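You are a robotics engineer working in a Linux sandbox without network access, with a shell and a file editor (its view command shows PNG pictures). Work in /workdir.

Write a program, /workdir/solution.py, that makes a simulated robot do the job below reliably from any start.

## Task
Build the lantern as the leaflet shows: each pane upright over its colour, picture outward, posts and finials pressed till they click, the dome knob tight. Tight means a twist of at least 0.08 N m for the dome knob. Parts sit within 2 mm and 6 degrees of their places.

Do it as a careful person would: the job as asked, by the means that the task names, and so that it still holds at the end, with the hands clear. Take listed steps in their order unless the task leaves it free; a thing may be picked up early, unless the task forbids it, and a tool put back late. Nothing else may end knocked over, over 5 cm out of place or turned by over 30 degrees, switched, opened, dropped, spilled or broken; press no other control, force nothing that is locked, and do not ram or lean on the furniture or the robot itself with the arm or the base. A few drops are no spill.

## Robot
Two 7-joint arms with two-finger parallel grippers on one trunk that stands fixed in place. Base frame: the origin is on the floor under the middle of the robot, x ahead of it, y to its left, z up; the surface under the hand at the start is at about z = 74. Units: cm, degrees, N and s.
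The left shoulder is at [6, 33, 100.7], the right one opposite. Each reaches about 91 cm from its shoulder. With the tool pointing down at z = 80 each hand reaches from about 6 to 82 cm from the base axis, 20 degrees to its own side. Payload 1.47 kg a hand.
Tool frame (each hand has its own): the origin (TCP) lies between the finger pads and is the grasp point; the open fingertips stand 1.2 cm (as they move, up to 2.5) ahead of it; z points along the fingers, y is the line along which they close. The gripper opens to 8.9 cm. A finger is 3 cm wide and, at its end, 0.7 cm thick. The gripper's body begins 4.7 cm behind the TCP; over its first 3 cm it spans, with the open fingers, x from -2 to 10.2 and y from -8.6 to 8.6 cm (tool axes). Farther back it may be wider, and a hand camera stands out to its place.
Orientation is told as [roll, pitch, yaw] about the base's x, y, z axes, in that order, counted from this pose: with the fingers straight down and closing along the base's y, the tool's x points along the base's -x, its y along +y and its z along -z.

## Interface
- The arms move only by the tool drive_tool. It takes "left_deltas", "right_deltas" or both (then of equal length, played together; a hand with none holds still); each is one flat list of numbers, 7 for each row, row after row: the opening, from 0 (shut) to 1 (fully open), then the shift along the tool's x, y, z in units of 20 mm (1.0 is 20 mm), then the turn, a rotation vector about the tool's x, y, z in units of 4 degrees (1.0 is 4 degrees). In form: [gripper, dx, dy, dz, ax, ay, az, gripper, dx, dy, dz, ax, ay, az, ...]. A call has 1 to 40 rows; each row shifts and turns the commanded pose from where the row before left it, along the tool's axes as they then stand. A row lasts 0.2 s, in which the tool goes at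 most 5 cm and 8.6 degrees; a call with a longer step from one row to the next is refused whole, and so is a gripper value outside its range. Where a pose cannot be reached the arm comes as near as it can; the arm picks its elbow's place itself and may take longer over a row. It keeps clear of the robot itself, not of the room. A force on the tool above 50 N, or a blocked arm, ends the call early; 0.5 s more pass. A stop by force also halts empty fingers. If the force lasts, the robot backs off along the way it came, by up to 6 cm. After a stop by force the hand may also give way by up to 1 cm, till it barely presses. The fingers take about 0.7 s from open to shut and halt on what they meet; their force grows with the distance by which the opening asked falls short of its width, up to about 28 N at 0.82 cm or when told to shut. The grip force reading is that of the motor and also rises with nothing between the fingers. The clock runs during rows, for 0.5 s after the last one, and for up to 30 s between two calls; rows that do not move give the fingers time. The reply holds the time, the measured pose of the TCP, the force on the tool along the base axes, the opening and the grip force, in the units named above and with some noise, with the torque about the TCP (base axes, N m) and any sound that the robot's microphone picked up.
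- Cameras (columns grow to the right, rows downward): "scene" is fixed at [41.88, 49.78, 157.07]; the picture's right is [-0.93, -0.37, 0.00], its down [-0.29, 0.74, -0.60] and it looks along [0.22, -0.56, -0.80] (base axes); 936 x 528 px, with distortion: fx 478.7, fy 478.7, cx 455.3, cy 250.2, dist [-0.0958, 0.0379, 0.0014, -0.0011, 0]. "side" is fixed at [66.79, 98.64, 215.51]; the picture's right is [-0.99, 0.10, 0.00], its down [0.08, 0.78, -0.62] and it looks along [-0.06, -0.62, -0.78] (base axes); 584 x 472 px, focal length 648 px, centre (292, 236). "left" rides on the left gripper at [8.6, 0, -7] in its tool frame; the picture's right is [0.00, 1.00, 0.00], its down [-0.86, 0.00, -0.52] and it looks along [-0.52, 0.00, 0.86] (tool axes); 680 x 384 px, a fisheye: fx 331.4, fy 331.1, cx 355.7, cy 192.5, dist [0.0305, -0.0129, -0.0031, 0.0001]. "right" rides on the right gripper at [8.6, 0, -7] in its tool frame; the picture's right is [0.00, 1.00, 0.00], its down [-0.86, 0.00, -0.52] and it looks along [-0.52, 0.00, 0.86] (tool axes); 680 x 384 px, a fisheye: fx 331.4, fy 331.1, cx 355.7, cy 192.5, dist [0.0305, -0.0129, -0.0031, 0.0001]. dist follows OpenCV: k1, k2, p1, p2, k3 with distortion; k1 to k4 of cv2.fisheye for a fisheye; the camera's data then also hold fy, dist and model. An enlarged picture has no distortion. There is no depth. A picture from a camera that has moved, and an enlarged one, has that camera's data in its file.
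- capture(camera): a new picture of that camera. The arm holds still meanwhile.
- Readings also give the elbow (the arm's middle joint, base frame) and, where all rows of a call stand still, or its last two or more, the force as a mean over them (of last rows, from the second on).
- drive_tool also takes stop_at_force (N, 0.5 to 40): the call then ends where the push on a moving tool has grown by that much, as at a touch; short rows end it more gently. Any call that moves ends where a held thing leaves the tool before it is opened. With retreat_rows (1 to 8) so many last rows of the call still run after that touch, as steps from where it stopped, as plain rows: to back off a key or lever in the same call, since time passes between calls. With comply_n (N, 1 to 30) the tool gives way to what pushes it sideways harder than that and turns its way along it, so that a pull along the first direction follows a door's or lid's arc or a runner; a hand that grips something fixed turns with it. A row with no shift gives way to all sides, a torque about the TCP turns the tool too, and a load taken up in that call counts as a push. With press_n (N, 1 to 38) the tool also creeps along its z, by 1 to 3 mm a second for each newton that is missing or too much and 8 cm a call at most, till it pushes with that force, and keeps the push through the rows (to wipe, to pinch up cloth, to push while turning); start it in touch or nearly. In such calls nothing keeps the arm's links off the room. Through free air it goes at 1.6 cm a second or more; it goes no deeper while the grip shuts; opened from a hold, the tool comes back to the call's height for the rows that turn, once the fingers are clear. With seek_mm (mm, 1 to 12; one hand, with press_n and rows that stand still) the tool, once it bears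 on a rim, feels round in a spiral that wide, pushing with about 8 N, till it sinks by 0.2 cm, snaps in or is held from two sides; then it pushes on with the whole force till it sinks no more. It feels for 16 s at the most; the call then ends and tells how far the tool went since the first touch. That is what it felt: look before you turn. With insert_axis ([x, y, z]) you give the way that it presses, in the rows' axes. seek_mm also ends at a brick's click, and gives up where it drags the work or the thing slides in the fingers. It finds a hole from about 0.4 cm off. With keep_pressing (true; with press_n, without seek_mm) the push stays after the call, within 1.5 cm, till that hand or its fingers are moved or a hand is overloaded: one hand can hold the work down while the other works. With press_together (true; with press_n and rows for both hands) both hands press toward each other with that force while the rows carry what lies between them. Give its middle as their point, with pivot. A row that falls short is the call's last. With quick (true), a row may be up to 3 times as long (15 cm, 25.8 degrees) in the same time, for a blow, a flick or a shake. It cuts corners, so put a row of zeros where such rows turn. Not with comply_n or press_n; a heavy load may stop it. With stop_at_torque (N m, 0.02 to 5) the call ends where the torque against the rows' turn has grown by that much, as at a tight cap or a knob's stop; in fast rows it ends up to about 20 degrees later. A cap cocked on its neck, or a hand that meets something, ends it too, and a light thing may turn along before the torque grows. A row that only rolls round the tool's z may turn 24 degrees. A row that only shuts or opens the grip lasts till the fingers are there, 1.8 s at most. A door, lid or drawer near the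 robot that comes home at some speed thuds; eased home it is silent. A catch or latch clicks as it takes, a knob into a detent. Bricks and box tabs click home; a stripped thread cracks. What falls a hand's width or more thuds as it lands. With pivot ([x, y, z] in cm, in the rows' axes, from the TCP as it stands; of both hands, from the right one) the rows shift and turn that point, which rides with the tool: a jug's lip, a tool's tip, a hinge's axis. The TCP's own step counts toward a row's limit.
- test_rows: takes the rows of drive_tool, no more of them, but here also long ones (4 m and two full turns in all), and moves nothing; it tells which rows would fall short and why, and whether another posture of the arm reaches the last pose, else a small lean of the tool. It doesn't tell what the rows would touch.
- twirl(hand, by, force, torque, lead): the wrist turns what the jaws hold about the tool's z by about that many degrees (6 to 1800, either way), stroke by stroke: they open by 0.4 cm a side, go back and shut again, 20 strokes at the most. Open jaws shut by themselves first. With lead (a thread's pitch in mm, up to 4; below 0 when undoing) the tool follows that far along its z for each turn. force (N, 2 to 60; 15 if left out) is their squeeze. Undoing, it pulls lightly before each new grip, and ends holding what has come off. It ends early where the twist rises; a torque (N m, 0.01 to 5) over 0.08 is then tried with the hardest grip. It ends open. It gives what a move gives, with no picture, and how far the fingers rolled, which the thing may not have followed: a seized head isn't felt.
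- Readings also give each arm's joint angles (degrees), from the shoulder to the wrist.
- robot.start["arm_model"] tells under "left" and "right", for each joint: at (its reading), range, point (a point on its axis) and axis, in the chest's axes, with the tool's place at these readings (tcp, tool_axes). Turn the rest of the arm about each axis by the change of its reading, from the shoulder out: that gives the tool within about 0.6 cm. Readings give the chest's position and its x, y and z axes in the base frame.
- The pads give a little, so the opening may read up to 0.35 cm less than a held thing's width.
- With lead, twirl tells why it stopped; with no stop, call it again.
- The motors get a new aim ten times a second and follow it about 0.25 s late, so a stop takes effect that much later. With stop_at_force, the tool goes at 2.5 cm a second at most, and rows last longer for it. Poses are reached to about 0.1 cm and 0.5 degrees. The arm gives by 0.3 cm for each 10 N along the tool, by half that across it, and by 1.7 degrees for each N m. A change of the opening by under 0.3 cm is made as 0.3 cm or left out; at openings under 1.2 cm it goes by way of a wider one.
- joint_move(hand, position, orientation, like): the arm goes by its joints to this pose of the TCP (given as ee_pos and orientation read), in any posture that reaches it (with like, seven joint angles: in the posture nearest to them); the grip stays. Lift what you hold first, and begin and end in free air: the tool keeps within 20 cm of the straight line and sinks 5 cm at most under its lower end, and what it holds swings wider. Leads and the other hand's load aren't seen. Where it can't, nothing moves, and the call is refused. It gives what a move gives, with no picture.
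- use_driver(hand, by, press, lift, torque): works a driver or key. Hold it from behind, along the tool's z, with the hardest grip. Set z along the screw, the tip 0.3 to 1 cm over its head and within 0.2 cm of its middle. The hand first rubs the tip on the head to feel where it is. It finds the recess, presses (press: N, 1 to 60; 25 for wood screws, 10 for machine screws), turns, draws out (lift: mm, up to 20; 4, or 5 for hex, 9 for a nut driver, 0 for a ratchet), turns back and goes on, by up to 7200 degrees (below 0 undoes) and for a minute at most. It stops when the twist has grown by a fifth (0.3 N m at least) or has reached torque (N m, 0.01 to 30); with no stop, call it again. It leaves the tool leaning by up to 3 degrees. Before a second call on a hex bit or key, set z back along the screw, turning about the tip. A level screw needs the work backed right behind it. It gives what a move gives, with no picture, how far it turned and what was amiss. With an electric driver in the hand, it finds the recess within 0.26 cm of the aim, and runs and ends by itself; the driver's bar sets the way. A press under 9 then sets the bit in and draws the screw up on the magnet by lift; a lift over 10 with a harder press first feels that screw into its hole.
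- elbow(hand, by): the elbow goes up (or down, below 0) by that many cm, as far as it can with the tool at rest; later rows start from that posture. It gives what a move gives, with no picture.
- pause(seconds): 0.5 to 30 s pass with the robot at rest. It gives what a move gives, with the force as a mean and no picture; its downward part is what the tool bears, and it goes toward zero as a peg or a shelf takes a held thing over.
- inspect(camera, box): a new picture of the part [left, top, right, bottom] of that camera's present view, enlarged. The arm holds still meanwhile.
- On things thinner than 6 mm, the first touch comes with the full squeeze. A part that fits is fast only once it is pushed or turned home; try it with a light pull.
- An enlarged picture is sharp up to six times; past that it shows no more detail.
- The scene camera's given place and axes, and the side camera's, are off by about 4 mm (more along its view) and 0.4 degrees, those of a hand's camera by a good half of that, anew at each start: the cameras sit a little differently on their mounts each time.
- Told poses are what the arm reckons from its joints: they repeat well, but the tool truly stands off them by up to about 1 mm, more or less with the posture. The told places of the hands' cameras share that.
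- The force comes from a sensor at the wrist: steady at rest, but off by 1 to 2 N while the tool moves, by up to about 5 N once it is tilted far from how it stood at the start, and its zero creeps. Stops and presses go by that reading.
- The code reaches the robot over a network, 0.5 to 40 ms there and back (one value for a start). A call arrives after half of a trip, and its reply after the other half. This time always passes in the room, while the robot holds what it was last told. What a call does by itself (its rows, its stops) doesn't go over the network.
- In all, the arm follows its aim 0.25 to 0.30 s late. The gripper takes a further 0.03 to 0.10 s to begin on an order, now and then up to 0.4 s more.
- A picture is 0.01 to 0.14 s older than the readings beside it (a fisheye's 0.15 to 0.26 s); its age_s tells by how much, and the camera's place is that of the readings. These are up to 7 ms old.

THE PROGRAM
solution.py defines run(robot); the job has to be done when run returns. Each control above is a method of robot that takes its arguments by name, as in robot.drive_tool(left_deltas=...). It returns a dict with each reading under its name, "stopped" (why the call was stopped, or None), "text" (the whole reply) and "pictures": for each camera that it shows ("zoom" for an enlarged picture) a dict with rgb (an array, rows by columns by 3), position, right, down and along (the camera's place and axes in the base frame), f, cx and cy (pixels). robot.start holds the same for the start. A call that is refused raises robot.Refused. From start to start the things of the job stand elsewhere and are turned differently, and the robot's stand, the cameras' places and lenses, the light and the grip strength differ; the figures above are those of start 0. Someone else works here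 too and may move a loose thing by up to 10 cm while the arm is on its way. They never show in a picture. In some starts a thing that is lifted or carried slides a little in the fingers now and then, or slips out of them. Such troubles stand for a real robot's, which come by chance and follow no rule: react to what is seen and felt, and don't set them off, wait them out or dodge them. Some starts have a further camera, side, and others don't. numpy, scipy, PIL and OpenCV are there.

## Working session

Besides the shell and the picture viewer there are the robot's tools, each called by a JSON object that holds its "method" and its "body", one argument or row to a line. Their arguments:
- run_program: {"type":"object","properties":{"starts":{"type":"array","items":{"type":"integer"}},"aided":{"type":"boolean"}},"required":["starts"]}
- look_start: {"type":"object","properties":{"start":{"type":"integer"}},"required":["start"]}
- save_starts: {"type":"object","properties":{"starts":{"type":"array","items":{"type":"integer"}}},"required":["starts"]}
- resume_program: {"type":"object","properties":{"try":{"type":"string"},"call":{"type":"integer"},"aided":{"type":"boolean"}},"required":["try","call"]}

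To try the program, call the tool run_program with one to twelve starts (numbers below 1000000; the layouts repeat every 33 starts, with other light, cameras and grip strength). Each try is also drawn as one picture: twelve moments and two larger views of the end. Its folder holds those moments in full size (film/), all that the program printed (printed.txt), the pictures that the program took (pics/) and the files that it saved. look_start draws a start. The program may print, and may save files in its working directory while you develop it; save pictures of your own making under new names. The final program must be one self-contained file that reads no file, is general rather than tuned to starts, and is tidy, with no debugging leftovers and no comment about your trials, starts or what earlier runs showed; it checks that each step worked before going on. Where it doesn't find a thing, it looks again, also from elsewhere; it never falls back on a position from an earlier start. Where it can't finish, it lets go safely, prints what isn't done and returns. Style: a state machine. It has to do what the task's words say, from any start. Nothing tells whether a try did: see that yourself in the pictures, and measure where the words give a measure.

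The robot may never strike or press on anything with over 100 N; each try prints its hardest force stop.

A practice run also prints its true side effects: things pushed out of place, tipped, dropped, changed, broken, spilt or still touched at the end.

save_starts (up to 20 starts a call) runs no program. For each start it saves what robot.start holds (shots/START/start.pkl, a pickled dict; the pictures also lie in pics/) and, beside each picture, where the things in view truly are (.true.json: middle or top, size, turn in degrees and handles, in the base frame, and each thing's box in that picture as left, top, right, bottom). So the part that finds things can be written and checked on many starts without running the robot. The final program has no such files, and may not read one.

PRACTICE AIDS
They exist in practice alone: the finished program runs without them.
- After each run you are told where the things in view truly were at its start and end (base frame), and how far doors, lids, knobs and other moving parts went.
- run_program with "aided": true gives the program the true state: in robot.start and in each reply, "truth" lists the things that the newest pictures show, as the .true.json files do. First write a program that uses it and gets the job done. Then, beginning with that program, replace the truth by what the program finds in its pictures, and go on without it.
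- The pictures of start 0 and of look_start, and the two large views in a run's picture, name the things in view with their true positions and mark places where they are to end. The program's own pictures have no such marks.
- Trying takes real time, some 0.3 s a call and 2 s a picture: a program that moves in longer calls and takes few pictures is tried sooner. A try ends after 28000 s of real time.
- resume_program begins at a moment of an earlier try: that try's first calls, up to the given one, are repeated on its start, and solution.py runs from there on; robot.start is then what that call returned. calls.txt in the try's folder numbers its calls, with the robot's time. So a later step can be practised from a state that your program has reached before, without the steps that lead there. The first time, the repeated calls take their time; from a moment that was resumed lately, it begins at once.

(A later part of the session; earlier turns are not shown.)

```bash
cd /workdir/dev; cat src/70_builder.py
```

```text
# ---------------------------------------------------------------------------------------------
# The state machine
# ---------------------------------------------------------------------------------------------

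PATIENCE = 14  # failures in a row after which the job is given up
FUMBLES = 3  # failures with a part in the hand after which it is set down
DETOURS = 8  # how often a part may be set down or held out before that counts as a failure
TOUCH = 4.0  # N with which a part is felt into its place
BEARING = 3.0  # N with which the fingertips bear down while they push a part along
PRESS = 45.0  # N up to which a post or a finial is pressed till it clicks
TWIST = 0.12  # N m to which the knob is tightened
SEARCH = [(0, 0), (-0.14, 0), (0.14, 0), (0, 0.14), (0, -0.14), (-0.26, 0), (0.26, 0), (0, 0.26),
          (0, -0.26)]


class State(Enum):
    SURVEY = auto()
    CHOOSE = auto()
    PICK = auto()
    SET_DOWN = auto()
    OFFER = auto()
    PUSH = auto()
    JOIN = auto()
    VERIFY = auto()
    FASTEN = auto()
    CHECK = auto()
    RECOVER = auto()
    FINISH = auto()
    DONE = auto()


class Builder:
    """Each state is a method of the same name that returns the next state or raises Trouble."""

    def __init__(self, robot):
        self.link = Link(robot)
        self.bench = Bench()
        self.pilot = Pilot(self.link, self.bench)
        self.planner = Planner(self.pilot, self.bench)
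        self.job = None
        self.calibrated = False
        self.failures = self.fumbles = self.presses = 0
        self.detours = collections.Counter()
        self.silent = []

    def run(self):
        state = State.SURVEY
        while state is not State.DONE:
            self.planner.doubt = 0.5 * self.failures
            self.pilot.berth = BERTH + 4 * min(self.failures, 2)
            try:
                state = getattr(self, state.name.lower())()
            except Trouble as trouble:
                print(f"{state.name.lower()}: {trouble}")
                self.failures += 1
                self.fumbles = self.fumbles + 1 if self.pilot.holder else 0
                state = State.RECOVER if self.failures < PATIENCE else State.FINISH

    def survey(self):
        """Looks over the whole table, after a failure from other places, and finds every thing."""
        bench, pilot = self.bench, self.pilot
        shift = self.planner.dice.uniform(-1, 1, 3) * (3, 6, 2) * min(self.failures, 1)
        views = {hand: pilot.overview(hand, shift) for hand in pilot.hands}
        if not all(views.values()):
            raise Trouble("a hand cannot get to where it sees the table")
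        if not self.calibrated:
            self.calibrate(views)
        missing = bench.survey(sum(views.values(), []))
        if missing and self.failures < 2:
            raise Trouble(f"the {missing[0].shape.name} is not to be seen")
        return State.CHOOSE

    def calibrate(self, views):
        """Finds each camera's colour cast, and how it sits on its mount, by views of the base."""
        bench, base = self.bench, self.bench.base
        for hand in views:
            hand.gain = white_balance(views[hand])
        bench.find_bearings(Chart(sum(views.values(), [])))
        for hand in reversed(views):
            self.pilot.park(self.pilot.other(hand))
            hand.opening, hand.mount = 0.0, np.eye(4)
            pictures = views[hand] + self.pilot.circle_round(hand, base)
            if refine([base], pictures, NO_BOXES, base.pose, (0.3, 0.3, 0.08, 0.3, 0.3, 1.5),
                      (0.2, 0.2, 0.3, 0.4, 0.4, 0.4)) < GOOD_FIT:
                raise Trouble("the base is not where it was")
        bench.set_height(base.pose[2, 3])
        self.calibrated = True

    def choose(self):
        """Takes up the next step of the leaflet and plans it."""
        bench, planner, holder = self.bench, self.planner, self.pilot.holder
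        for hand in self.pilot.hands:
            if hand.wound_up:
                self.pilot.park(hand)
        if not all(part.fast for part in bench.members):
            return State.FASTEN
        if not bench.step:
            return State.CHECK
        parts = [holder.part] if holder else self.candidates()
        for part in parts:
            unsure = part.shape.profile or part.fallen or self.failures
            if unsure and not holder and not bench.is_racked(part):
                bench.find_again(part, list(itertools.islice(self.pilot.close_views(part, 5.0), 2)))
                if self.adopt(part):
                    return State.CHOOSE
            self.job = planner.next_job(part, self.fumbles >= FUMBLES)
            if self.job:
                ready = self.job.hand.part or self.job.aim is Aim.PUSH
                return State[self.job.aim.name] if ready else State.PICK
            self.detours[part] += part not in bench.step
        for part in parts if self.failures > 1 else ():
            self.job = part in bench.step and planner.pushing(part, anywhere=True)
            if self.job:
                return State.PUSH
        raise Trouble(f"the {bench.step[0].shape.name} is not to be seen or not to be gripped")

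    def candidates(self):
        """The parts to take next: any that is in the lantern's way, then those of the step, then
        those that are close to one of these. Before the posts, small parts that the lantern would
        hem in are taken to a better place."""
        bench, planner = self.bench, self.planner
        loose = [part for part in bench.known(*bench.members) if part.shape.looks]
        movable = [part for part in loose if self.detours[part] < 2
                   and (part.shape.profile or part.fallen or self.failures > 3)]
        early = [part for part in loose if clearance(part.boxes, bench.finished.boxes) < 0.3]
        if bench.step == bench.posts:
            early += [part for part in movable if part.shape.profile and planner.hemmed_in(part, part)]
        wanted = sorted({*early, *loose} & {*early, *bench.step}, key=lambda part: (
            part not in early, part.lies, norm(flat(part.middle))
            + 20 * planner.doubt * planner.dice.random()))
        gaps = {part: clearance(part.boxes, grown(boxes_of(wanted), planner.doubt))
                for part in movable if part not in wanted}
        return wanted + sorted((part for part in gaps if gaps[part] < 2.9), key=gaps.get)

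    def adopt(self, part):
        """Counts a part as built in if it has come to rest in a seat."""
        bench, how = self.bench, HANDLING[part.shape.name]
        for seat in itertools.chain(*bench.free_seats(part)) if part in bench.step else ():
            pose = bench.seat_pose(seat)
            if is_at(part, moved(pose, Z * how.rest * (not part.fast)), 0.3, 4):
                part.seat, part.pose = seat, pose
                return True
        return False

    def pick(self):
        """Looks at the part from just before it, grips it, and lifts it free or takes it over."""
        bench, pilot, giver = self.bench, self.pilot, self.pilot.holder
        hand, part, grasp = self.job.hand, self.job.part, self.job.grasp
        hand.opening = grasp.opening
        pilot.follow(hand, self.job.way)
        if giver:
            bench.fit_held(giver, pilot.both_views(giver, part.corners))
        elif not bench.fit_loose(part, [zoom(hand, part.corners, 1.5)],
                                 GOOD_FIT if part.shape is PANE else FAIR_FIT):
            raise Trouble(f"the {part.shape.name} is not where it was")
        lift = self.planner.lift(part)
        self.approach(hand, part.pose @ inv(grasp.hold))
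        if grasp.flush:
            hand.feel_down(0.6, 1.5)
            hand.ease()
        hand.grip(0.0)
        least = min(grasp.least, grasp.width)
        if not max(least - 0.4, least / 2) < hand.width < grasp.width + 0.3:
            hand.let_go(grasp.opening, APPROACH)
            raise Trouble(f"the fingers did not close well on the {part.shape.name}")
        hand.part, hand.hold, hand.held_width = part, inv(hand.pose) @ part.pose, hand.width
        part.fast = not HANDLING[part.shape.name].fastened
        if giver:
            giver.let_go(giver.width + 1.6, APPROACH + 4)
        elif hand.shift(Z * lift, step=0.6):
            raise Trouble(f"the {part.shape.name} does not come free")
        return State[self.job.aim.name]

    @staticmethod
    def approach(hand, tool):
        """Brings the open fingers around a part."""
        hand.settle(backed(tool, APPROACH - 0.5), 0.06)
        hand.tare()
        hand.drive(blend(hand.pose, tool, shift=0.5), stop_at_force=8)
        if norm(hand.pose[:3, 3] - tool[:3, 3]) > 0.3:
            hand.let_go(hand.opening, APPROACH)
            raise Trouble("the fingers met something on their way")
        hand.ease()

    def carry(self):
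        """Takes the part over its goal."""
        low, high = self.job.heights
        self.pilot.travel(self.job.hand, self.over_goal(high), leeway(self.over_goal(low)))

    def over_goal(self, height):
        """The tool's pose with the part that it holds so high over its goal."""
        job = self.job
        goal = job.goal if job.seat is None else self.bench.seat_pose(job.seat)
        return moved(goal, Z * height) @ inv(job.hand.hold)

    def release(self):
        hand = self.job.hand
        hand.ease()
        hand.let_go(max(self.job.grasp.opening, hand.width + 1.0), APPROACH)
        self.fumbles = 0

    def count_detour(self):
        self.detours[self.job.part] += 1
        if self.detours[self.job.part] > DETOURS:
            raise Trouble(f"the {self.job.part.shape.name} does not get to where it can be built in")

    def set_down(self):
        """Sets the part down by touch. One that is set on its foot tips upright."""
        hand, part, goal = self.job.hand, self.job.part, self.job.goal
        self.carry()
        if part.shape is PANE and not part.lies:
            self.bench.fit_held(hand, self.pilot.both_views(hand, part.corners))
            self.feel_in(1.6, 0.8)
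        else:
            hand.tare()
            hand.feel_down(self.job.heights[1] - 0.8, TOUCH + 2, step=1.0)
            hand.ease()
            hand.tare()
        hand.feel_down(hand.pose[2, 3] - self.over_goal(-0.4)[2, 3], 1.5)
        if hand.pose[2, 3] - self.over_goal(0.0)[2, 3] > 1.5:
            raise Trouble(f"something is in the way of the {part.shape.name}")
        self.release()
        part.pose = levelled(goal, self.bench.mat_top) if part.shape.profile and not part.lies else goal
        self.count_detour()
        return State.CHOOSE

    def offer(self):
        """Holds the part out for the other hand, and looks how it sits and which way round."""
        hand, part = self.job.hand, self.job.part
        self.carry()
        self.bench.fit_held(hand, self.pilot.both_views(hand, part.corners))
        self.count_detour()
        return State.CHOOSE

    def push(self):
        """Sets the shut fingertips down behind the part and pushes it along."""
        hand, part = self.job.hand, self.job.part
        hand.opening = 0.0
        self.pilot.follow(hand, self.job.way)
        tool, way = part.pose @ inv(self.job.grasp.hold), (self.job.goal - part.pose)[:3, 3]
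        hand.drive(blend(hand.pose, moved(tool, Z * 0.6), shift=0.5), stop_at_force=8)
        hand.tare()
        hand.feel_down(2.0, 2.0, step=0.2)
        hand.shift(way + 0.5 * unit(way), step=0.4, press_n=BEARING, stop_at_force=12,
                   insert_axis=(-tool[2, :3]).tolist())
        hand.ease()
        hand.shift(Z * 0.2 - 0.3 * unit(way))
        hand.let_go(0.0, APPROACH)
        part.pose = self.job.goal
        self.count_detour()
        return State.CHOOSE

    def join(self):
        """Lines the part up over its seat, feels it in and lets it go. One that clicks is home."""
        hand, part = self.job.hand, self.job.part
        how = HANDLING[part.shape.name]
        self.carry()
        clicks = self.link.clicks
        try:
            self.line_up(how.enter + 1.2)
            self.feel_in(how.enter, how.proof)
            if how.proof > 1.0:
                hand.feel_down(how.proof - 0.6, TOUCH + 2, step=1.5)
            if hand.feel_down(hand.pose[2, 3] - self.over_goal(how.rest - 0.8)[2, 3], TOUCH) < 0.04:
                raise Trouble(f"the {part.shape.name} does not meet its seat")
        except Trouble:
            if self.link.clicks == clicks or not how.fastened:
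                raise
        part.fast = part.fast or (self.link.clicks > clicks and part is not self.bench.knob)
        self.release()
        return State.VERIFY

    def line_up(self, height):
        """Brings the part to this height over its seat, by the cameras of both hands."""
        bench, hand, part = self.bench, self.job.hand, self.job.part
        clicks = self.link.clicks
        for look in range(4):
            bench.fit_held(hand, bench.align(*self.pilot.both_views(hand, bench.scene(part))))
            tool = self.over_goal(height)
            shift, turn = gap(tool, hand.pose), norm(spin_of(tool[:3, :3].T @ hand.pose[:3, :3]))
            if shift > 4 or turn > 15 or self.link.clicks > clicks:
                raise Trouble(f"the {part.shape.name} has slid in the fingers")
            if look and shift < 0.5 and turn < 3:
                return
            hand.settle(moved(tool, Z * max(0.0, hand.pose[2, 3] - tool[2, 3])), 0.3)
            hand.settle(tool, 0.1)

    def feel_in(self, enter, proof):
        """Lowers the part from over the height at which it enters to that at which it surely is
        in, both counted from its goal. If it is stopped, it tries a little aside."""
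        hand, start = self.job.hand, self.over_goal(enter + 0.3)
        across = start[:3, 1]
        for along, aside in SEARCH:
            hand.settle(moved(start, along * np.cross(across, Z) + aside * across))
            hand.tare()
            if hand.feel_down(enter + 0.3 - proof, TOUCH) < 0.1:
                return
            hand.ease()
            hand.shift(Z * 0.4)
        raise Trouble(f"the {hand.part.shape.name} does not go in")

    def verify(self):
        """Looks, from several sides if need be, whether the part has stayed in its seat."""
        bench, part, seat = self.bench, self.job.part, self.job.seat
        rest = HANDLING[part.shape.name].rest * (not part.fast)
        views = itertools.chain([zoom(self.job.hand, bench.scene(part))],
                                itertools.islice(self.pilot.close_views(part, 8.0), 3))
        if not any(bench.sits(part, seat, rest, view) for view in views):
            raise Trouble(f"the {part.shape.name} is not in its place")
        part.seat, part.pose = seat, bench.seat_pose(seat)
        self.failures = 0
        return State.CHOOSE

    def fasten(self):
        """Presses a post or a finial home with the fingertips, or screws the knob tight."""
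        bench, pilot = self.bench, self.pilot
        part = next(part for part in bench.members if not part.fast)
        screwed = part is bench.knob
        grasps = list(top_grasps(KNOB, [0]) if screwed else pressing_grasps(part.shape))
        for hand, grasp in self.planner.grips(part, grasps, 0.25):
            pilot.park(pilot.other(hand))
            hand.opening, tool = grasp.opening, part.pose @ inv(grasp.hold)
            if pilot.fly(hand, backed(tool, APPROACH), leeway(tool)):
                break
        else:
            raise Trouble(f"there is no way to fasten the {part.shape.name}")
        if not bench.fit_lantern([zoom(hand, bench.scene(part))]):
            raise Trouble("the lantern is not where it was")
        tool = moved(part.pose, Z * HANDLING[part.shape.name].rest) @ inv(grasp.hold)
        part.fast = self.screw(hand, tool) if screwed else self.press(hand, tool, part)
        hand.drive(blend(hand.pose, backed(hand.pose, APPROACH - 2), shift=1.5))
        if not part.fast:
            part.seat = None
            raise Trouble(f"the {part.shape.name} " + ("is not tight" if screwed else "did not click"))
        self.failures = self.presses = 0
        return State.CHOOSE

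    def press(self, hand, tool, part):
        """Tells whether the part is home: it clicked, or has borne the full force three times."""
        hand.settle(moved(tool, Z * 0.5), 0.08)
        hand.tare()
        clicks = self.link.clicks
        hand.feel_down(2.0, PRESS)
        self.presses += hand.force[2] > 0.8 * PRESS
        hand.ease()
        if self.link.clicks == clicks and self.presses >= 3:
            self.silent.append(part)
        return self.link.clicks > clicks or part in self.silent

    def screw(self, hand, tool):
        self.approach(hand, tool)
        for _ in range(5):
            reply = self.link.call("twirl", hand=hand.name, by=1080, force=15, torque=TWIST, lead=1.0)
            if "rose to the torque" in str(reply["stopped"]):
                return True
        return False

    def check(self):
        """Looks over the finished lantern once more."""
        bench = self.bench
        doubtful = [bench.roof, *bench.finials, bench.knob]
        for view in itertools.islice(self.pilot.close_views(bench.roof, 3.0), 4):
            doubtful = [part for part in doubtful if not bench.sits(part, part.seat, 0.0, view)]
            if not doubtful:
                return State.FINISH
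        if bench.roof not in doubtful:
            for part in doubtful:
                part.seat = None
        raise Trouble(f"the {doubtful[0].shape.name} is not in its place")

    def recover(self):
        """Takes the hands clear of everything. With a part in hand, it only looks for the lantern
        again; else it goes on to look over the whole table."""
        pilot = self.pilot
        for hand in pilot.hands:
            hand.parked = False
            hand.drive([])
            pilot.rise(hand)
        for hand in pilot.hands:
            pilot.park(hand)
        if not pilot.holder:
            return State.SURVEY
        self.bench.find_lantern(Chart([snap(hand) for hand in pilot.hands]))
        return State.CHOOSE

    def finish(self):
        """Lowers a part that is still held, lets go, parks the hands and tells what is not done."""
        bench, pilot = self.bench, self.pilot
        for hand in pilot.hands:
            with contextlib.suppress(Trouble):
                if hand.part:
                    hand.tare()
                    hand.feel_down(heights(hand.part.boxes)[0] - bench.mat_top + 1, TOUCH + 2, step=1.0)
                    hand.let_go(hand.width + 1.6, APPROACH)
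        for hand in pilot.hands:
            with contextlib.suppress(Trouble):
                pilot.rise(hand)
                pilot.park(hand)
        undone = [f"{part.shape.name} not {'built in' if part.seat is None else 'fastened'}"
                  for part in itertools.chain(*bench.steps)
                  if part.seat is None or not part.fast or part in self.silent]
        print("Not done: " + ", ".join(undone) if undone else "The lantern is built.")
        return State.DONE


def run(robot):
    Builder(robot).run()
```

```bash
cd /workdir/dev; cat src/60_pilot.py src/40_fit.py
```

```text
# ---------------------------------------------------------------------------------------------
# Moving through free space
# ---------------------------------------------------------------------------------------------

SAG = 2.4  # how far a part may slide down in the fingers on its way
BERTH = 40.0  # how far to the side of the lantern a hand is parked
PARKED_JOINTS = [-15, -48, 0, 133, 24, 87, 107]

# Turn and lean of the tool, and the place of its camera, for pictures of the whole table.
OVERVIEWS = {
    "right": [(0, -8, (24, -24, 116)), (180, 36, (52, -24, 118)), (180, 36, (52, -2, 118))],
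    "left": [(0, -8, (24, 0, 116)), (0, -8, (20, 16, 108)), (0, -8, (24, 30, 116)),
             (180, 36, (52, 22, 118))],
}


def looking(rotation, target, distance):
    """The pose at which the tool has this rotation and its camera looks at the target."""
    camera = rotation @ LENS[:3]
    return frame(rotation, target - distance * camera[:, 2] - camera[:, 3])


def easiest(options):
    """The options, each a cost and some values, without the impossible ones, the cheapest first."""
    ranked = sorted(options, key=lambda option: option[0])
    return [option[1:] for option in ranked if np.isfinite(option[0])]


class Pilot:
    """Takes the hands from place to place. While one works, the other is parked and looks on."""

    def __init__(self, link, bench):
        self.bench = bench
        self.hands = [Hand(link, "right"), Hand(link, "left")]
        self.berth = BERTH

    @property
    def holder(self):
        """The hand that holds a part, if one does."""
        return next((hand for hand in self.hands if hand.part), None)

    def other(self, hand):
        return self.hands[hand is self.hands[0]]

    def in_the_way(self, hand):
        """The boxes of the other hand, unless it is or can be parked."""
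        other = self.other(hand)
        return other.pose @ other.body if other.part else NO_BOXES

    def arcs(self, start, goal, body, load, things):
        """Ways across, each as its two ends and how far it bends aside. An empty hand goes over
        everything. A load is kept low and taken round things, so that it cannot fall far."""
        bench, body = self.bench, np.concatenate([body, load])
        ceiling = bench.ceiling(things) + SAG * bool(len(load))
        low = [(bench.mat_top + SAG + rise, 0, bend) for rise in (1.2, 4, 8) if len(load)
               for bend in (0, 0.2, -0.2, 0.45, -0.45)]
        for height, inward, bend in (*low, (ceiling + 1, 0, 0), (ceiling + 1, 7, 0), (ceiling + 5, 14, 0)):
            yield [moved(pose, Z * max(0.0, height - heights(pose @ body)[0]) - X * inward)
                   for pose in (start, goal)], bend

    def routes(self, hand, start, joints, goals, body, load, things, boxes=NO_BOXES):
        """Ways up, across and down to the first of the goals that are free of the things and the
        boxes, each with the joint angles at the last of the goals."""
        chain, obstacles, goal = hand.chain, np.concatenate([boxes_of(things), boxes]), goals[0]
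        solids, doubt = np.concatenate([obstacles, self.bench.supports]), 0 if hand.part else 8
        for ends, bend in self.arcs(start, goal, body, load, things):
            ends = [chain.within_reach(pose) for pose in ends]
            legs = blend(start, ends[0], shift=1.0) + blend(ends[1], goal, shift=1.0)
            if clearance(swept(legs, np.concatenate([body, load])), obstacles) < 0.1:
                continue
            up, down = blend(start, ends[0]), blend(ends[1], goal)
            postures = chain.follow(up + blend(*ends) + down, joints)
            rolled = postures[-1][6] if postures else np.inf
            for _, roll in sorted((abs(rolled + roll), roll) for roll in (-360, 0, 360)):
                if abs(rolled + roll) > 205:
                    break
                over = blend(*ends, roll * chain.roll_sense, shift=2.5 if len(load) else 4.0)
                aside = bend * np.cross(Z, ends[1][:3, 3] - ends[0][:3, 3])
                over = [chain.within_reach(moved(pose, aside * np.sin(np.pi * (k + 1) / len(over))))
                        for k, pose in enumerate(over)]
                sagged = swept([moved(pose, -Z * SAG) for pose in over], load)
                if clearance(np.concatenate([swept(over, body), sagged]), obstacles) < 0.8:
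                    continue
                postures = chain.follow(up + over + down + goals[1:], joints)[len(up) // 3:]
                if postures and clearance(chain.wrist_boxes(postures, doubt), solids) > 0.1 * doubt:
                    yield up + up[-1:] + over + over[-1:] + down, postures[-1]

    def follow(self, hand, way):
        hand.parked = False
        if hand.drive(way, rest=4):
            raise Trouble(f"the {hand.name} hand was stopped on its way")
        hand.settle(way[-1], 0.3)

    def fly(self, hand, goal, then=()):
        """Takes the hand to the goal, by a way from which it can go on through further poses.
        Tells whether there was such a way."""
        for way, _ in self.routes(hand, hand.pose, hand.joints, [goal, *then], hand.body,
                                  hand.load, self.bench.known(hand.part), self.in_the_way(hand)):
            if hand.can_follow([*thinned(way, 36), *then]):
                self.follow(hand, way)
                return True
        return False

    def travel(self, hand, goal, then):
        self.park(self.other(hand))
        if not self.fly(hand, goal, then):
            raise Trouble(f"the {hand.name} hand finds no way")

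    def perch(self, hand):
        """The place of the hand's camera when it is parked, and the point that it looks at."""
        base = self.bench.base.pose
        x, y = (54.0, 0.0) if base is None else base[:2, 3]
        return np.array([max(x - 26, 28), y + self.berth * hand.side, 116]), (x, y, 85)

    def park(self, hand):
        """Takes an empty hand out of the way, to where its camera sees the lantern."""
        if hand.part or hand.parked:
            return
        eye, target = self.perch(hand)
        goal = hand.chain.within_reach(frame(axes(Z, target - eye), eye) @ inv(LENS))
        hand.opening = FULL_OPENING
        if not self.fly(hand, goal) or np.abs(hand.joints - PARKED_JOINTS).max() > 70:
            self.unwind(hand)
            if not self.fly(hand, goal):
                raise Trouble(f"the {hand.name} hand finds no way aside")
        hand.parked = True

    def unwind(self, hand):
        """Takes the hand up and, once the arm has room for it, swings it to its usual posture."""
        obstacles = np.concatenate([boxes_of(self.bench.known()), self.in_the_way(hand)])
        for _ in range(6):
            postures = np.linspace(hand.joints, PARKED_JOINTS, 25)
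            boxes = swept([hand.chain.forward(joints)[0] for joints in postures], hand.body)
            if heights(boxes)[0] > self.bench.mat_top + 12 and clearance(boxes, obstacles) > 2.9:
                hand.swing(postures[6::6])
                return
            hand.drive(blend(hand.pose, hand.chain.within_reach(moved(hand.pose, 5 * Z))))

    def rise(self, hand):
        """Takes the hand straight up till it is clear of everything."""
        hand.ease()
        obstacles = boxes_of([self.bench.table, *self.bench.known(hand.part)])
        for _ in range(8):
            if clearance(hand.pose @ np.concatenate([hand.body, hand.load]), obstacles) > 1.5:
                return
            hand.drive(blend(hand.pose, hand.chain.within_reach(moved(hand.pose, 2 * Z)), shift=1.0))

    def overview(self, hand, shift):
        """Pictures of the table on the hand's side, from places that are so far off the usual."""
        self.park(self.other(hand))
        hand.opening = 0.0
        return [snap(hand) for turn, lean, eye in OVERVIEWS[hand.name]
                if self.fly(hand, looking(aimed(turn, lean), eye + shift, 0))]

    def both_views(self, hand, points):
        """Enlarged pictures of the points by this hand's camera and by the other one's."""
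        views = [zoom(one, points) for one in (hand, self.other(hand))]
        for view, one in zip(views, (self.other(hand), hand)):
            view.fingers = np.concatenate([view.fingers, one.pose @ one.body])
        return views

    def circle_round(self, hand, thing):
        """Enlarged pictures of a thing, with the tool turned four ways."""
        poses = [looking(spin(Y * -lean) @ aimed(turn), thing.middle, 27) for turn, lean
                 in ((180, 30), (90 * hand.side, 15), (0, 0), (-90 * hand.side, 15))]
        return [zoom(hand, thing.corners, 0.8) for pose in poses
                if self.fly(hand, hand.chain.within_reach(pose))]

    def close_views(self, thing, margin):
        """Enlarged pictures of a thing and so many cm around it, each from another direction."""
        hand = min(self.hands, key=lambda hand: norm(hand.chain.shoulder - thing.middle)
                   + 12 * hand.parked)
        self.park(self.other(hand))
        hand.opening = FULL_OPENING
        obstacles, blockers = boxes_of(self.bench.known()), self.bench.blockers(thing)
        options = []
        for turn, lean, distance in itertools.product(range(0, 360, 30), (0, -20, 20), (24, 30)):
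            pose = looking(aimed(turn, lean), thing.middle, distance)
            eye = apply(pose, LENS[:3, 3])
            cost = (hand.chain.effort(pose) + 0.1 * distance + 0.02 * abs(lean)
                    + 0.003 * norm(spin_of(pose[:3, :3].T @ hand.pose[:3, :3]))
                    + 8 * hidden(eye, (thing.corners + thing.middle) / 2, blockers).mean())
            options.append((cost, pose, eye - thing.middle))
        directions = []
        for pose, direction in easiest(options):
            if (all(angle(direction, other) > 38 for other in directions)
                    and clearance(pose @ hand.body, obstacles) > 1.5 and self.fly(hand, pose)):
                directions.append(direction)
                yield zoom(hand, thing.corners, margin)


# ---------------------------------------------------------------------------------------------
# Fitting models to pictures
# ---------------------------------------------------------------------------------------------

def outline(thing, view, blockers):
    """For each tint, the points of the thing's outline that the view shows, with their normals."""
    fingers = grown(view.fingers, 0.08)
    own = grown(thing.boxes, 0.004) if thing.shape.profile is None else NO_BOXES
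    for tint in {tint for tint, _ in thing.shape.edges}:
        samples = np.concatenate([part for name, part in thing.shape.edges if name == tint])
        points, one, other, inward = (samples @ thing.pose[:3, :3].T).swapaxes(0, 1)
        points = points + thing.pose[:3, 3]
        rays = points - view.eye
        first, second = (one * rays).sum(1, keepdims=True), (other * rays).sum(1, keepdims=True)
        normals = unit(np.abs(second) * one + np.abs(first) * other)
        pixel = np.linalg.norm(rays, axis=1) / view.picture["f"]
        room = -(inward * normals).sum(1) / pixel
        keep = np.flatnonzero(((first * second)[:, 0] < 0) & (room > 1.5))
        keep = keep[view.shows(view.pixels(points[keep]), 4)
                    & ~hidden(view.eye, points[keep], fingers)
                    & ~hidden(view.eye, points[keep] - 0.2 * unit(rays[keep]), blockers)
                    & ~hidden(view.eye, points[keep], own, inside=False)]
        if len(keep):
            yield tint, points[keep], normals[keep], pixel[keep]


def edges_near(view, tint, points, normals, pixel, reach):
    """The three likeliest edges across the outline at each point: offsets in pixels, and scores."""
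    steps = np.arange(-reach - 4, reach + 5)
    pixels = view.pixels(points[:, None] + (normals * pixel[:, None])[:, None] * steps[:, None])
    colours = sample(view.map("colour"), pixels)
    change = (np.linalg.norm(colours[:, 2:] - colours[:, :-2], axis=-1)
              / (colours[:, 1:-1].max(-1) + 0.2))
    before, here, after = change[:, 2:-4], change[:, 3:-3], change[:, 4:-2]
    scores = (here > before) * (here >= after) * here ** 2 / (here ** 2 + 0.07 ** 2)
    if tint:
        amount = sample(view.map(tint), pixels)
        inner, outer = np.maximum(amount[:, :-8], amount[:, 2:-6]), amount[:, 8:]
        scores *= (0.3 + 0.7 * inner) * (1 - 0.6 * outer)
    else:
        scores *= 0.7
    offsets = steps[4:-4] + 0.5 * (after - before) / np.maximum(2 * here - before - after, 1e-6)
    best = np.argsort(-scores * np.exp(-0.5 * (steps[4:-4] / reach) ** 2), axis=1)[:, :3]
    return np.take_along_axis(offsets, best, 1), np.take_along_axis(scores, best, 1)


def measure(things, views, blockers, pivot, sigma):
    """Edges near the things' outlines, and how the outlines move with the unknowns of refine."""
    found = []
    for view, thing in itertools.product(views, things):
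        others = [other.boxes for other in things if other is not thing]
        for tint, points, normals, pixel in outline(thing, view, np.concatenate([blockers, *others])):
            columns = []
            for place, sign in ((pivot, 1), (view.pose, -1)):
                arms, ways = apply(inv(place), points), sign * normals @ place[:3, :3]
                columns += [ways, np.radians(np.cross(arms, ways))]
            slopes = np.column_stack([np.hstack(columns) / pixel[:, None], np.ones(len(points))])
            reach = int(np.clip(2.5 * np.linalg.norm(slopes * sigma, axis=1).max(), 4, 120))
            found.append((slopes, *edges_near(view, tint, points, normals, pixel, reach)))
    return [np.concatenate(part) for part in zip(*found)]


def agreement(slopes, offsets, scores, changes, blur):
    """How well each point of the outline lies on an edge, for each of the changes."""
    misses = (changes @ slopes.T)[..., None] - offsets
    return scores * np.exp(-0.5 * (misses / blur) ** 2)


def refine(things, views, blockers, pivot, sigma, mount=np.zeros(6), rounds=3):
    """Moves the things as one body until their outlines lie on edges of the pictures.

    The unknowns are a shift and a turn in the pivot's axes, with the spreads sigma; a correction
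    of the camera's mount, with the spreads mount; and a swelling of the outline by blur. Tells
    what share of the outline lies on edges of the right tint in the end.
    """
    sigma = np.r_[sigma, mount, 0.6] + 1e-6
    total, support = np.zeros(13), 0.0
    for narrow in (1.0, 0.25, 0.08)[:rounds]:
        found = measure(things, views, blockers, pivot, sigma * narrow)
        if not found or len(found[0]) < 12:
            return 0.0
        slopes, offsets, scores = found
        spread = np.linalg.norm(slopes * sigma * narrow, axis=1, keepdims=True)
        draws = np.random.default_rng(0).normal(size=(1500, 13))
        few = slice(None, None, 1 + len(slopes) // 150)
        fits = agreement(slopes[few], offsets[few], scores[few], draws * sigma * narrow,
                         0.3 * spread[few] + 1.0).max(-1).mean(-1)
        odds = fits - 0.01 * ((draws * narrow + total / sigma) ** 2).sum(1)
        change = draws[np.argmax(odds)] * sigma * narrow
        for share in (0.3, 0.3, 0.2, 0.2, 0.1, 0.1, 0.05, 0.0, 0.0):
            blur = share * spread + 1.2
            weights = agreement(slopes, offsets, scores, change, blur)
            weights *= scores / (weights.sum(1, keepdims=True) + 0.15) / blur ** 2
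            weights *= min(1.0, 120 * len(views) / len(slopes))
            matrix = (slopes.T * weights.sum(1)) @ slopes + np.diag(sigma ** -2)
            change = np.linalg.solve(matrix, slopes.T @ (weights * offsets).sum(1) - total / sigma ** 2)
        support = agreement(slopes, offsets, scores, change, 1.5).max(-1).mean()
        total[:12] += change[:12]
        motion = nudged(pivot, change[:6]) @ inv(pivot)
        for thing in things:
            thing.pose = rigid(motion @ thing.pose)
        pivot = moved(pivot, pivot[:3, :3] @ change[:3])
        views[0].hand.mount = nudged(views[0].hand.mount, change[6:12])
    return float(support)
```

```bash
cd /workdir/dev; cat src/10_arm.py; cat /tmp/l.sh; cat exp/trace.py exp/limit.py exp/resume.py
```

```text
# ---------------------------------------------------------------------------------------------
# The arms
# ---------------------------------------------------------------------------------------------

TOOL_DOWN = np.diag([-1.0, 1.0, -1.0])
FULL_OPENING = 8.9
GIVE = 0.01  # cm that a feeling hand moves aside for each N that pushes it sideways
LENS = frame(np.column_stack([Y, [-0.8558, 0, -0.5173], [-0.5173, 0, 0.8558]]), (8.57, 0, -7.1))


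def aimed(turn, lean=0.0):
    """A rotation of the tool, pointing down. Below 0 it leans to the side of its camera."""
    return spin(Z * turn) @ spin(Y * lean) @ TOOL_DOWN


def fingertip(opening):
    """How far ahead of the TCP the fingertips stand."""
    return float(np.sqrt(5.5 ** 2 - (opening / 2 - 0.9) ** 2) - 3.0)


def gripper(opening):
    """The gripper as boxes in the tool frame. The first SEEN_BOXES show in its camera's pictures."""
    tip, half = fingertip(opening), opening / 2
    finger = [(1.5, 0.0, 0.7, -3.9, 0.0), (0.75, 0.7, 1.35, -3.9, -0.8),
              (1.3, 0.2, 2.6, -5.8, -3.7), (1.3, 2.0, 5.2, -10.5, -5.3)]
    boxes = [box((-x, side * (half + inner), tip + back), (x, side * (half + outer), tip + front))
             for x, inner, outer, back, front in finger for side in (-1, 1)]
    boxes += [column(2.6, 5.2, -8.0, -4.7), column(3.75, 5.2, -19.0, -8.0),
              column(5.0, 5.0, -30.0, -19.0), box((-5.5, -1.6, -12.2), (-3.2, 1.6, -7.8)),
              box((7.3, -2.2, -10.2), (11.1, 2.2, -6.2)), box((3.7, -1.0, -13.0), (8.0, 1.0, -9.0))]
    return np.array(boxes)


SEEN_BOXES = 9


class Chain:
    """Kinematics of one arm, from the model that the robot gives."""

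    def __init__(self, model, chest):
        self.at = np.array(model["at"])
        self.range = np.array(model["range"])
        self.points = apply(chest, model["point"])
        self.axes = unit(np.array(model["axis"]) @ chest[:3, :3].T)
        tool = np.array(model["tool_axes"]).T
        self.tool = chest @ frame(axes(tool[:, 1], tool[:, 2]), model["tcp"])
        shoulder, elbow, wrist = self.points[[0, 3, 5]]
        self.shoulder = shoulder
        self.roll_sense = np.sign(self.axes[6] @ self.tool[:3, 2])
        self.length = norm(elbow - shoulder) + norm(wrist - elbow)
        local = apply(inv(self.tool), wrist)
        self.wrist_back, self.wrist_aside = -local[2], norm(local[:2])

    def forward(self, joints):
        """The tool's pose, and a point and the direction of every joint's axis."""
        pose, points, directions = np.eye(4), [], []
        for point, axis, change in zip(self.points, self.axes, joints - self.at):
            points.append(apply(pose, point))
            directions.append(pose[:3, :3] @ axis)
            rotation = spin(axis * change)
            pose = pose @ frame(rotation, point - rotation @ point)
        return pose @ self.tool, np.array(points), np.array(directions)

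    def solve(self, goal, joints):
        """The joint angles next to the given ones that reach the goal, or None."""
        for _ in range(25):
            pose, points, directions = self.forward(joints)
            error = np.r_[(goal[:3, 3] - pose[:3, 3]) / 25,
                          np.radians(spin_of(goal[:3, :3] @ pose[:3, :3].T))]
            if norm(error) < 0.004:
                return joints
            jacobian = np.vstack([np.cross(directions, pose[:3, 3] - points).T / 25, directions.T])
            step = jacobian.T @ np.linalg.solve(jacobian @ jacobian.T + 0.002 * np.eye(6), error)
            joints = joints + np.degrees(step) / max(1.0, np.abs(step).max() / 0.3)
        return None

    def follow(self, poses, joints):
        """The joint angles on the way through these poses, as far as they can be foreseen. There
        are none if a pose is out of reach."""
        postures = []
        for pose in poses[::-3][::-1]:
            joints = self.solve(pose, joints)
            if joints is None:
                return []
            postures.append(joints)
        return postures

    def wrist_boxes(self, postures, doubt):
        """The room that the wrist takes on a way through these postures. From where it is straight,
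        to within the doubt in degrees, it may swing out to any side."""
        boxes, straightest = [], np.minimum.accumulate(np.array(postures)[:, 5])
        for joints, bend in zip(postures, straightest):
            tool, points, directions = self.forward(joints)
            forearm = frame(axes(directions[5], points[3] - points[5]), points[5])
            boxes.append(forearm @ column(5.0, 7.0, -5.0, 15.0))
            if bend < doubt:
                boxes.append(tool @ column(12.5, 12.5, -30.0, -19.0))
        return np.array(boxes)

    def within_reach(self, pose):
        """The pose, drawn toward the shoulder if the arm is too short for it."""
        inward = unit(flat(self.shoulder - pose[:3, 3]))
        for _ in range(8):
            pose = moved(pose, inward * max(0.0, 1.5 - self.slack(pose)))
        return pose

    def slack(self, pose):
        """How many cm the arm has to spare in length with the tool at this pose."""
        back = pose[:3, 3] - self.wrist_back * pose[:3, 2] - self.shoulder
        along = back @ pose[:3, 2]
        across = norm(back - along * pose[:3, 2]) - self.wrist_aside
        return self.length - float(np.hypot(along, across))

    def effort(self, *poses):
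        """How awkward these poses are: with the arm stretched or folded, or the wrist near the
        end of its roll or bent back."""
        slack, *_, folded = sorted(self.slack(pose) for pose in poses * 2)
        if slack < 1.5 or folded > 43:
            return np.inf
        elbow = apply(inv(poses[0]), self.shoulder * (1, 1.35, 1.2)) + Z * self.wrist_back
        return (ramp(slack, 6, 1.5) - 0.02 * slack + 5 * ramp(folded, 31, 43)
                + 1.5 * ramp(abs(heading(elbow)), 45, 0) + 8 * ramp(angle(elbow, -Z), 95, 160))


def blend(start, goal, extra_roll=0.0, shift=4.0, turn=7.5):
    """Poses from start to goal in even steps: a straight line, the shortest tilt, and a roll."""
    tilt = arc(start[:3, 2], goal[:3, 2])
    roll = spin_of((spin(tilt) @ start[:3, :3]).T @ goal[:3, :3])[2] + extra_roll
    way = goal[:3, 3] - start[:3, 3]
    count = max(1, int(np.ceil(max(norm(way) / shift, np.hypot(norm(tilt), roll) / turn) - 1e-6)))
    return [frame(spin(tilt * k) @ start[:3, :3] @ spin(Z * roll * k), start[:3, 3] + way * k)
            for k in np.arange(1, count + 1) / count]


def thinned(poses, count):
    """At most so many of the poses, evenly spread and with the last."""
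    return poses[::-1 - len(poses) // count][::-1]


def leeway(pose):
    """The pose, after a roll to each side that an arm at the end of its range cannot make."""
    return [nudged(pose, (0, 0, 0, 0, 0, roll)) for roll in (-6, 6, 0)]


class Link:
    """The calls to the robot, with the newest readings and a count of the clicks heard."""

    def __init__(self, robot):
        self.robot = robot
        self.readings = dict(robot.start)
        self.clicks = 0

    def call(self, name, **arguments):
        try:
            reply = getattr(self.robot, name)(**arguments)
        except self.robot.Refused as refusal:
            raise Trouble(f"{name} was refused: {refusal}") from None
        if "t" in reply:
            self.readings = reply
        self.clicks += any(sound in str(reply.get("heard")) for sound in ("snap", "click"))
        return reply


class Hand:
    """One arm with its gripper and camera, and the part that it holds."""

    def __init__(self, link, name):
        self.link, self.name = link, name
        self.side = 1 if name == "left" else -1
        start = link.readings
        chest = frame(np.array(start["chest axes"]).T, start["chest position"])
        self.chain = Chain(link.robot.start["arm_model"][name], chest)
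        self.camera = link.call("capture", camera=name)["pictures"][name]
        self.mount, self.gain = np.eye(4), np.ones(3)
        self.opening = self.width
        self.part, self.hold, self.held_width = None, None, 0.0
        self.zero = np.zeros(3)
        self.parked = False

    def reading(self, key):
        return self.link.readings[f"{self.name}_{key}"]

    @property
    def pose(self):
        turn = Rotation.from_euler("xyz", self.reading("orientation"), degrees=True).as_matrix()
        return frame(turn @ TOOL_DOWN, self.reading("ee_pos"))

    @property
    def joints(self):
        return np.array(self.reading("joint angles"))

    @property
    def wound_up(self):
        """Whether the wrist is bent back or a joint before it is near the end of its twist."""
        return self.joints[5] < 0 or np.abs(self.joints[:5:2]).max() > 160

    @property
    def width(self):
        return self.reading("finger_gap")

    @property
    def body(self):
        """The boxes of the gripper, as wide as it is told to be, in the tool frame."""
        return gripper(self.width if self.part else self.opening)

    @property
    def load(self):
        """The boxes of the part that it holds, in the tool frame."""
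        return self.hold @ self.part.shape.boxes if self.part else NO_BOXES

    @property
    def force(self):
        """The force on the tool since it was last tared."""
        mean = self.link.readings.get(f"{self.name}_mean force", self.reading("force"))
        return np.array(mean) - self.zero

    def tare(self):
        self.zero = self.zero + self.force

    def rows(self, poses):
        """The argument of drive_tool or test_rows that leads through these poses."""
        values = []
        for before, after in zip(poses, poses[1:]):
            step = inv(before) @ after
            values += [min(self.opening / FULL_OPENING, 1.0), *(step[:3, 3] / 2),
                       *(spin_of(step[:3, :3]) / 4)]
        return {f"{self.name}_deltas": [round(float(value), 6) for value in values]}

    def can_follow(self, poses):
        """Asks the robot whether the arm can go through these poses from where it is."""
        with contextlib.suppress(Trouble):
            reply = self.link.call("test_rows", **self.rows([self.pose, *poses]))
            return "fall short" not in reply["text"]
        return False

    def drive(self, poses, rest=2, **options):
        """Goes through the poses and rests for some rows. Tells why it stopped early, if it did."""
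        poses = [self.pose, *poses]
        poses += poses[-1:] * rest
        for first in range(0, len(poses) - 1, 40):
            reply = self.link.call("drive_tool", **self.rows(poses[first:first + 41]), **options)
            if self.part:
                self.part.pose = self.pose @ self.hold
                if self.width < self.held_width / 2:
                    part, self.part = self.part, None
                    raise Trouble(f"the {part.shape.name} slipped out of the fingers")
            if reply["stopped"]:
                return reply["stopped"]
        return None

    def swing(self, postures):
        """Goes by the joints through these postures."""
        for joints in postures:
            goal = self.chain.forward(joints)[0]
            turn = Rotation.from_matrix(goal[:3, :3] @ TOOL_DOWN).as_euler("xyz", degrees=True)
            self.link.call("joint_move", hand=self.name, position=goal[:3, 3].tolist(),
                           orientation=turn.tolist(), like=joints.tolist())

    def shift(self, way, step=2.0, **options):
        return self.drive(blend(self.pose, moved(self.pose, way), shift=step), **options)

    def grip(self, opening):
        self.opening = opening
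        self.drive([], rest=4)

    def let_go(self, opening, distance):
        """Opens the fingers and backs off along them."""
        self.part = None
        self.grip(min(opening, FULL_OPENING))
        self.drive(blend(self.pose, backed(self.pose, distance), shift=1.2), rest=4)

    def settle(self, goal, tolerance=0.04):
        """Makes a short move in free air, and corrects what error is left of it."""
        for _ in range(4):
            error = inv(goal) @ self.pose
            if norm(error[:3, 3]) < tolerance and norm(spin_of(error[:3, :3])) < 7 * tolerance:
                return
            if self.drive(blend(self.pose, goal, shift=0.5, turn=2.0), rest=3, stop_at_force=10):
                raise Trouble(f"the {self.name} hand has met something")
        if norm(goal[:3, 3] - self.pose[:3, 3]) > tolerance + 0.2:
            raise Trouble(f"the {self.name} hand falls short of its goal")

    def feel_down(self, depth, limit, step=0.12):
        """Goes down step by step, giving way to the sides, till it is so deep, pushes with the
        limit or hears a click. Tells how much of the depth is left."""
        floor, clicks = self.pose[2, 3] - depth, self.link.clicks
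        for _ in range(60):
            left, push = self.pose[2, 3] - floor, max(self.force[2], 0.0)
            if left < 0.04 or push > limit or self.link.clicks > clicks:
                break
            down = min(step, left + 0.02) + min(0.012 * push, 0.02 * (limit - push))
            guard = {"stop_at_force": limit + 2} if step > 0.25 else {}
            if self.shift(GIVE * flat(self.force) - Z * down, step=0.5, **guard) and not guard:
                break
        return self.pose[2, 3] - floor

    def ease(self):
        """Backs off upward till the tool no longer pushes."""
        for _ in range(6):
            if self.force[2] < 1.0:
                return
            self.shift(GIVE * flat(self.force) + Z * (0.04 * self.force[2] + 0.02))
#!/bin/bash
# l.sh START k before after : log around the k-th TROUBLE
L=$(ls -d /workdir/runs/*_start$1 | tail -1)/keep/log.txt
n=$(grep -n "TROUBLE" $L | sed -n ${2}p | cut -d: -f1); a=$((n-$3)); [ $a -lt 1 ] && a=1
sed -n "$a,$((n+$4))p" $L | grep -vE "${5:-  follow | x7 }" | cut -c1-${6:-200}
import pickle, os, time, sys, traceback
np.set_printoptions(precision=2,suppress=True,linewidth=200)
os.makedirs('keep',exist_ok=True)
class G: b=None; state='init'; calls=0; views=[]; log=open('keep/log.txt','w'); t0=time.time(); stop=None; cpu=0
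def log(*a):
    t=G.b.link.readings.get('t',0) if G.b else 0
    print(f'{G.calls:4d} {t:6.1f}',*a,file=G.log,flush=True)
def snapshot():
    b=G.b; B=b.bench; j=b.job
    return dict(things=[(t.pose,t.seat) for t in (B.table,B.mat,*B.things)],state=G.state,call=G.calls,
        hands={h.name:dict(pose=h.pose,width=h.width,mount=h.mount,gain=h.gain,hold=h.hold,joints=h.joints,parked=h.parked,opening=h.opening,part=B.things.index(h.part) if h.part else None) for h in b.pilot.hands},
        job=j and dict(hand=j.hand.name,part=B.things.index(j.part),grasp=vars(j.grasp),goal=j.goal,seat=j.seat),fast=[t.fast for t in B.things],truth=b.link.readings.get('truth'))
def wrapm(cls,name,after):
    f=getattr(cls,name) if cls else globals()[name]
    def g(*a,**k):
        t=time.time(); r=f(*a,**k); after(r,time.time()-t,*a,**k); return r
    if cls: setattr(cls,name,g)
    else: globals()[name]=g
def _view(r,dt,v,pic,hand):
    G.views.append(dict(data={k:x for k,x in G.pic.items() if k!='rgb'},focal=pic['f'],hand=hand.name,snap=snapshot())); log(f'   view {len(G.views)-1} {hand.name} f={pic["f"]:.0f}')
wrapm(View,'__init__',_view)
def _call(r,dt,link,name,**k):
    G.calls+=1
    if name in('capture','inspect'): G.pic=r['pictures']['zoom' if name=='inspect' else k['camera']]
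    if r.get('heard'): log('   HEARD',r['heard'])
    if r.get('stopped'): log('   stopped',name,str(r['stopped'])[:150])
    if name=='test_rows' and 'fall short' in r['text']: log('   test:',r['text'][:230])
    if name=='twirl': log('   twirl',r.get('fingers rolled'),r.get(k['hand']+'_ee_pos'),r.get(k['hand']+'_force'),r.get(k['hand']+'_finger_gap'))
wrapm(Link,'call',_call)
_refine=refine
def refine(things,views,blockers,pivot,sigma,*a,**k):
    before=things[0].pose; s=_refine(things,views,blockers,pivot,sigma,*a,**k)
    if sys._getframe(1).f_code.co_name!='best_fit':
        e=inv(pivot)@things[0].pose@inv(before)@pivot
        log(f'   fit {things[0].shape.name} x{len(views)} support {s:.2f}',e[:3,3],spin_of(e[:3,:3]).round(1))
    return s
_drive=Hand.drive
def drive(h,poses,*a,**k):
    r=_drive(h,poses,*a,**k)
    if len(poses) and not r and not k.get('press_n') and norm(h.pose[:3,3]-poses[-1][:3,3])>0.3 and norm(h.force)<6: log('   short',h.name,poses[-1][:3,3]-h.pose[:3,3],h.joints.round(0),h.force.round(1),h.link.readings['text'][:160].replace('\n',' '))
    if k.get('press_n'): log('   pressed',h.pose[:3,3]-poses[0][:3,3],'of',poses[-1][:3,3]-poses[0][:3,3],h.force.round(1))
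    return r
Hand.drive=drive
_feel=Hand.feel_down
def feel(h,depth,limit,**k):
    z=h.pose[2,3]; p=h.pose[:2,3]; c=G.calls; r=_feel(h,depth,limit,**k); log(f'   feel {depth:.2f} left {r:.2f} z {h.pose[2,3]:.2f} force',h.force.round(1),'aside',h.pose[:2,3]-p,'calls',G.calls-c); return r
Hand.feel_down=feel
wrapm(Hand,'grip',lambda r,dt,h,o: log(f'   grip {o:.2f} -> {h.width:.2f}',h.force.round(1)))
wrapm(Pilot,'fly',lambda r,dt,p,h,g,*a: log(f'   fly {h.name} {r} {dt:.0f}s',g[:3,3].round(1),f'lean {angle(g[:3,2],-Z):.0f} cam {heading(g[:3,0]):.0f}',h.joints.round(0),f'slack {h.chain.slack(g):.1f}'))
wrapm(Bench,'find_again',lambda r,dt,B,t,v: log(f'   found {t.shape.name}',t.middle,f'tilt {t.tilt:.0f} heading {heading(t.pose[:3,2]):.0f} {dt:.1f}s'))
def _survey(r,dt,B,v):
    log('   survey missing',[t.shape.name for t in r],f'{dt:.0f}s')
    log('     '+' | '.join(f'{t.shape.name[:6]} {t.middle.round(1).tolist()} t{t.tilt:.0f} h{heading(t.pose[:3,2 if t.lies else 0]):.0f}' for t in [B.mat]+B.known() if t.seat is None or t is B.base))
    G.views[-1]['after']=snapshot()
wrapm(Bench,'survey',_survey)
wrapm(Pilot,'follow',lambda r,dt,p,h,w: log(f'   follow {h.name} {len(w)} rows top {max(x[2,3] for x in w):.0f}',w[-1][:3,3].round(1),h.joints.round(0)))
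wrapm(Hand,'swing',lambda r,dt,h,q: log('   SWING',h.name,h.joints.round(0),h.pose[:3,3].round(1)))
for _n in ('joining','standing_up','offering','moving','pushing'):
    wrapm(Planner,_n,lambda r,dt,p,t,_n=_n,**k: (r or dt>1) and log(f'   plan {_n} {t.shape.name} {bool(r)} {dt:.0f}s'))
_bf=best_fit
def best_fit(thing,starts,views,blockers):
    s=_bf(thing,starts,views,blockers)
    if G.b and G.b.failures: log(f'     guess {thing.shape.name} n{len(starts)} {s:.2f}',thing.middle.round(1),f't{thing.tilt:.0f}')
    return s
def _wrap_state(name):
    f=getattr(Builder,name)
    def g(b):
        G.b=b; G.state=name; j=b.job
        log(name.upper(),f'[{time.time()-G.t0:.0f}s]',*((j.part.shape.name,j.hand.name,j.aim.name,j.goal[:3,3].round(1),f'cost {j.grasp.cost:.1f} lean {angle(j.grasp.hold[2,:3],-Z):.0f} w {j.grasp.width}') if name in('pick','push') else ()))
        if G.stop and G.stop(b,name): return State.DONE
        try: return f(b)
        except Trouble as e: log('!! TROUBLE',e); save(); raise
    setattr(Builder,name,g)
for s in State:
    if s is not State.DONE: _wrap_state(s.name.lower())
def save(): pickle.dump(dict(views=G.views,last=snapshot()),open('keep/trace.pkl','wb'))
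_run=run
def run(robot):
    try: _run(robot)
    except Exception: log(traceback.format_exc()); raise
    finally: save(); print(f'[{G.calls} calls, {len(G.views)} views, {time.time()-G.t0:.0f}s real, t={G.b.link.readings["t"]:.0f}]')
G.stop=lambda b,name: b.failures>=5
# practice only: takes the bench from an earlier trace; /tmp/resume holds: folder call until [failures]
_folder,_call,_until,*_rest=open('/tmp/resume').read().split(); _call=int(_call)
def _run(robot):
    if 'arm_model' not in robot.start: robot.start['arm_model']=pickle.load(open('/workdir/shots/0/start.pkl','rb'))['arm_model']
    d=pickle.load(open(f'/workdir/runs/{_folder}/keep/trace.pkl','rb')); snap=next((v['snap'] for v in d['views'] if v['snap']['call']>_call),d['last'])
    b=G.b=Builder(robot); B=b.bench; b.calibrated=True
    for t,(p,s) in zip((B.table,B.mat,*B.things),snap['things']): t.pose,t.seat=p,s
    for t,f in zip(B.things,snap['fast']): t.fast=f
    for h in b.pilot.hands: h.mount,h.gain=snap['hands'][h.name]['mount'],snap['hands'][h.name]['gain']
    goal=len(B.members)+int(_until); G.stop=lambda b,name: name in('choose','recover') and (len(B.members)>=goal and all(p.fast for p in B.members) or b.failures>=int((_rest or [4])[0]))
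    b.failures=1; first=[1]; survey=b.survey
    b.survey=lambda: (first and first.pop() and b.recover(),survey())[1]
    b.run()
```

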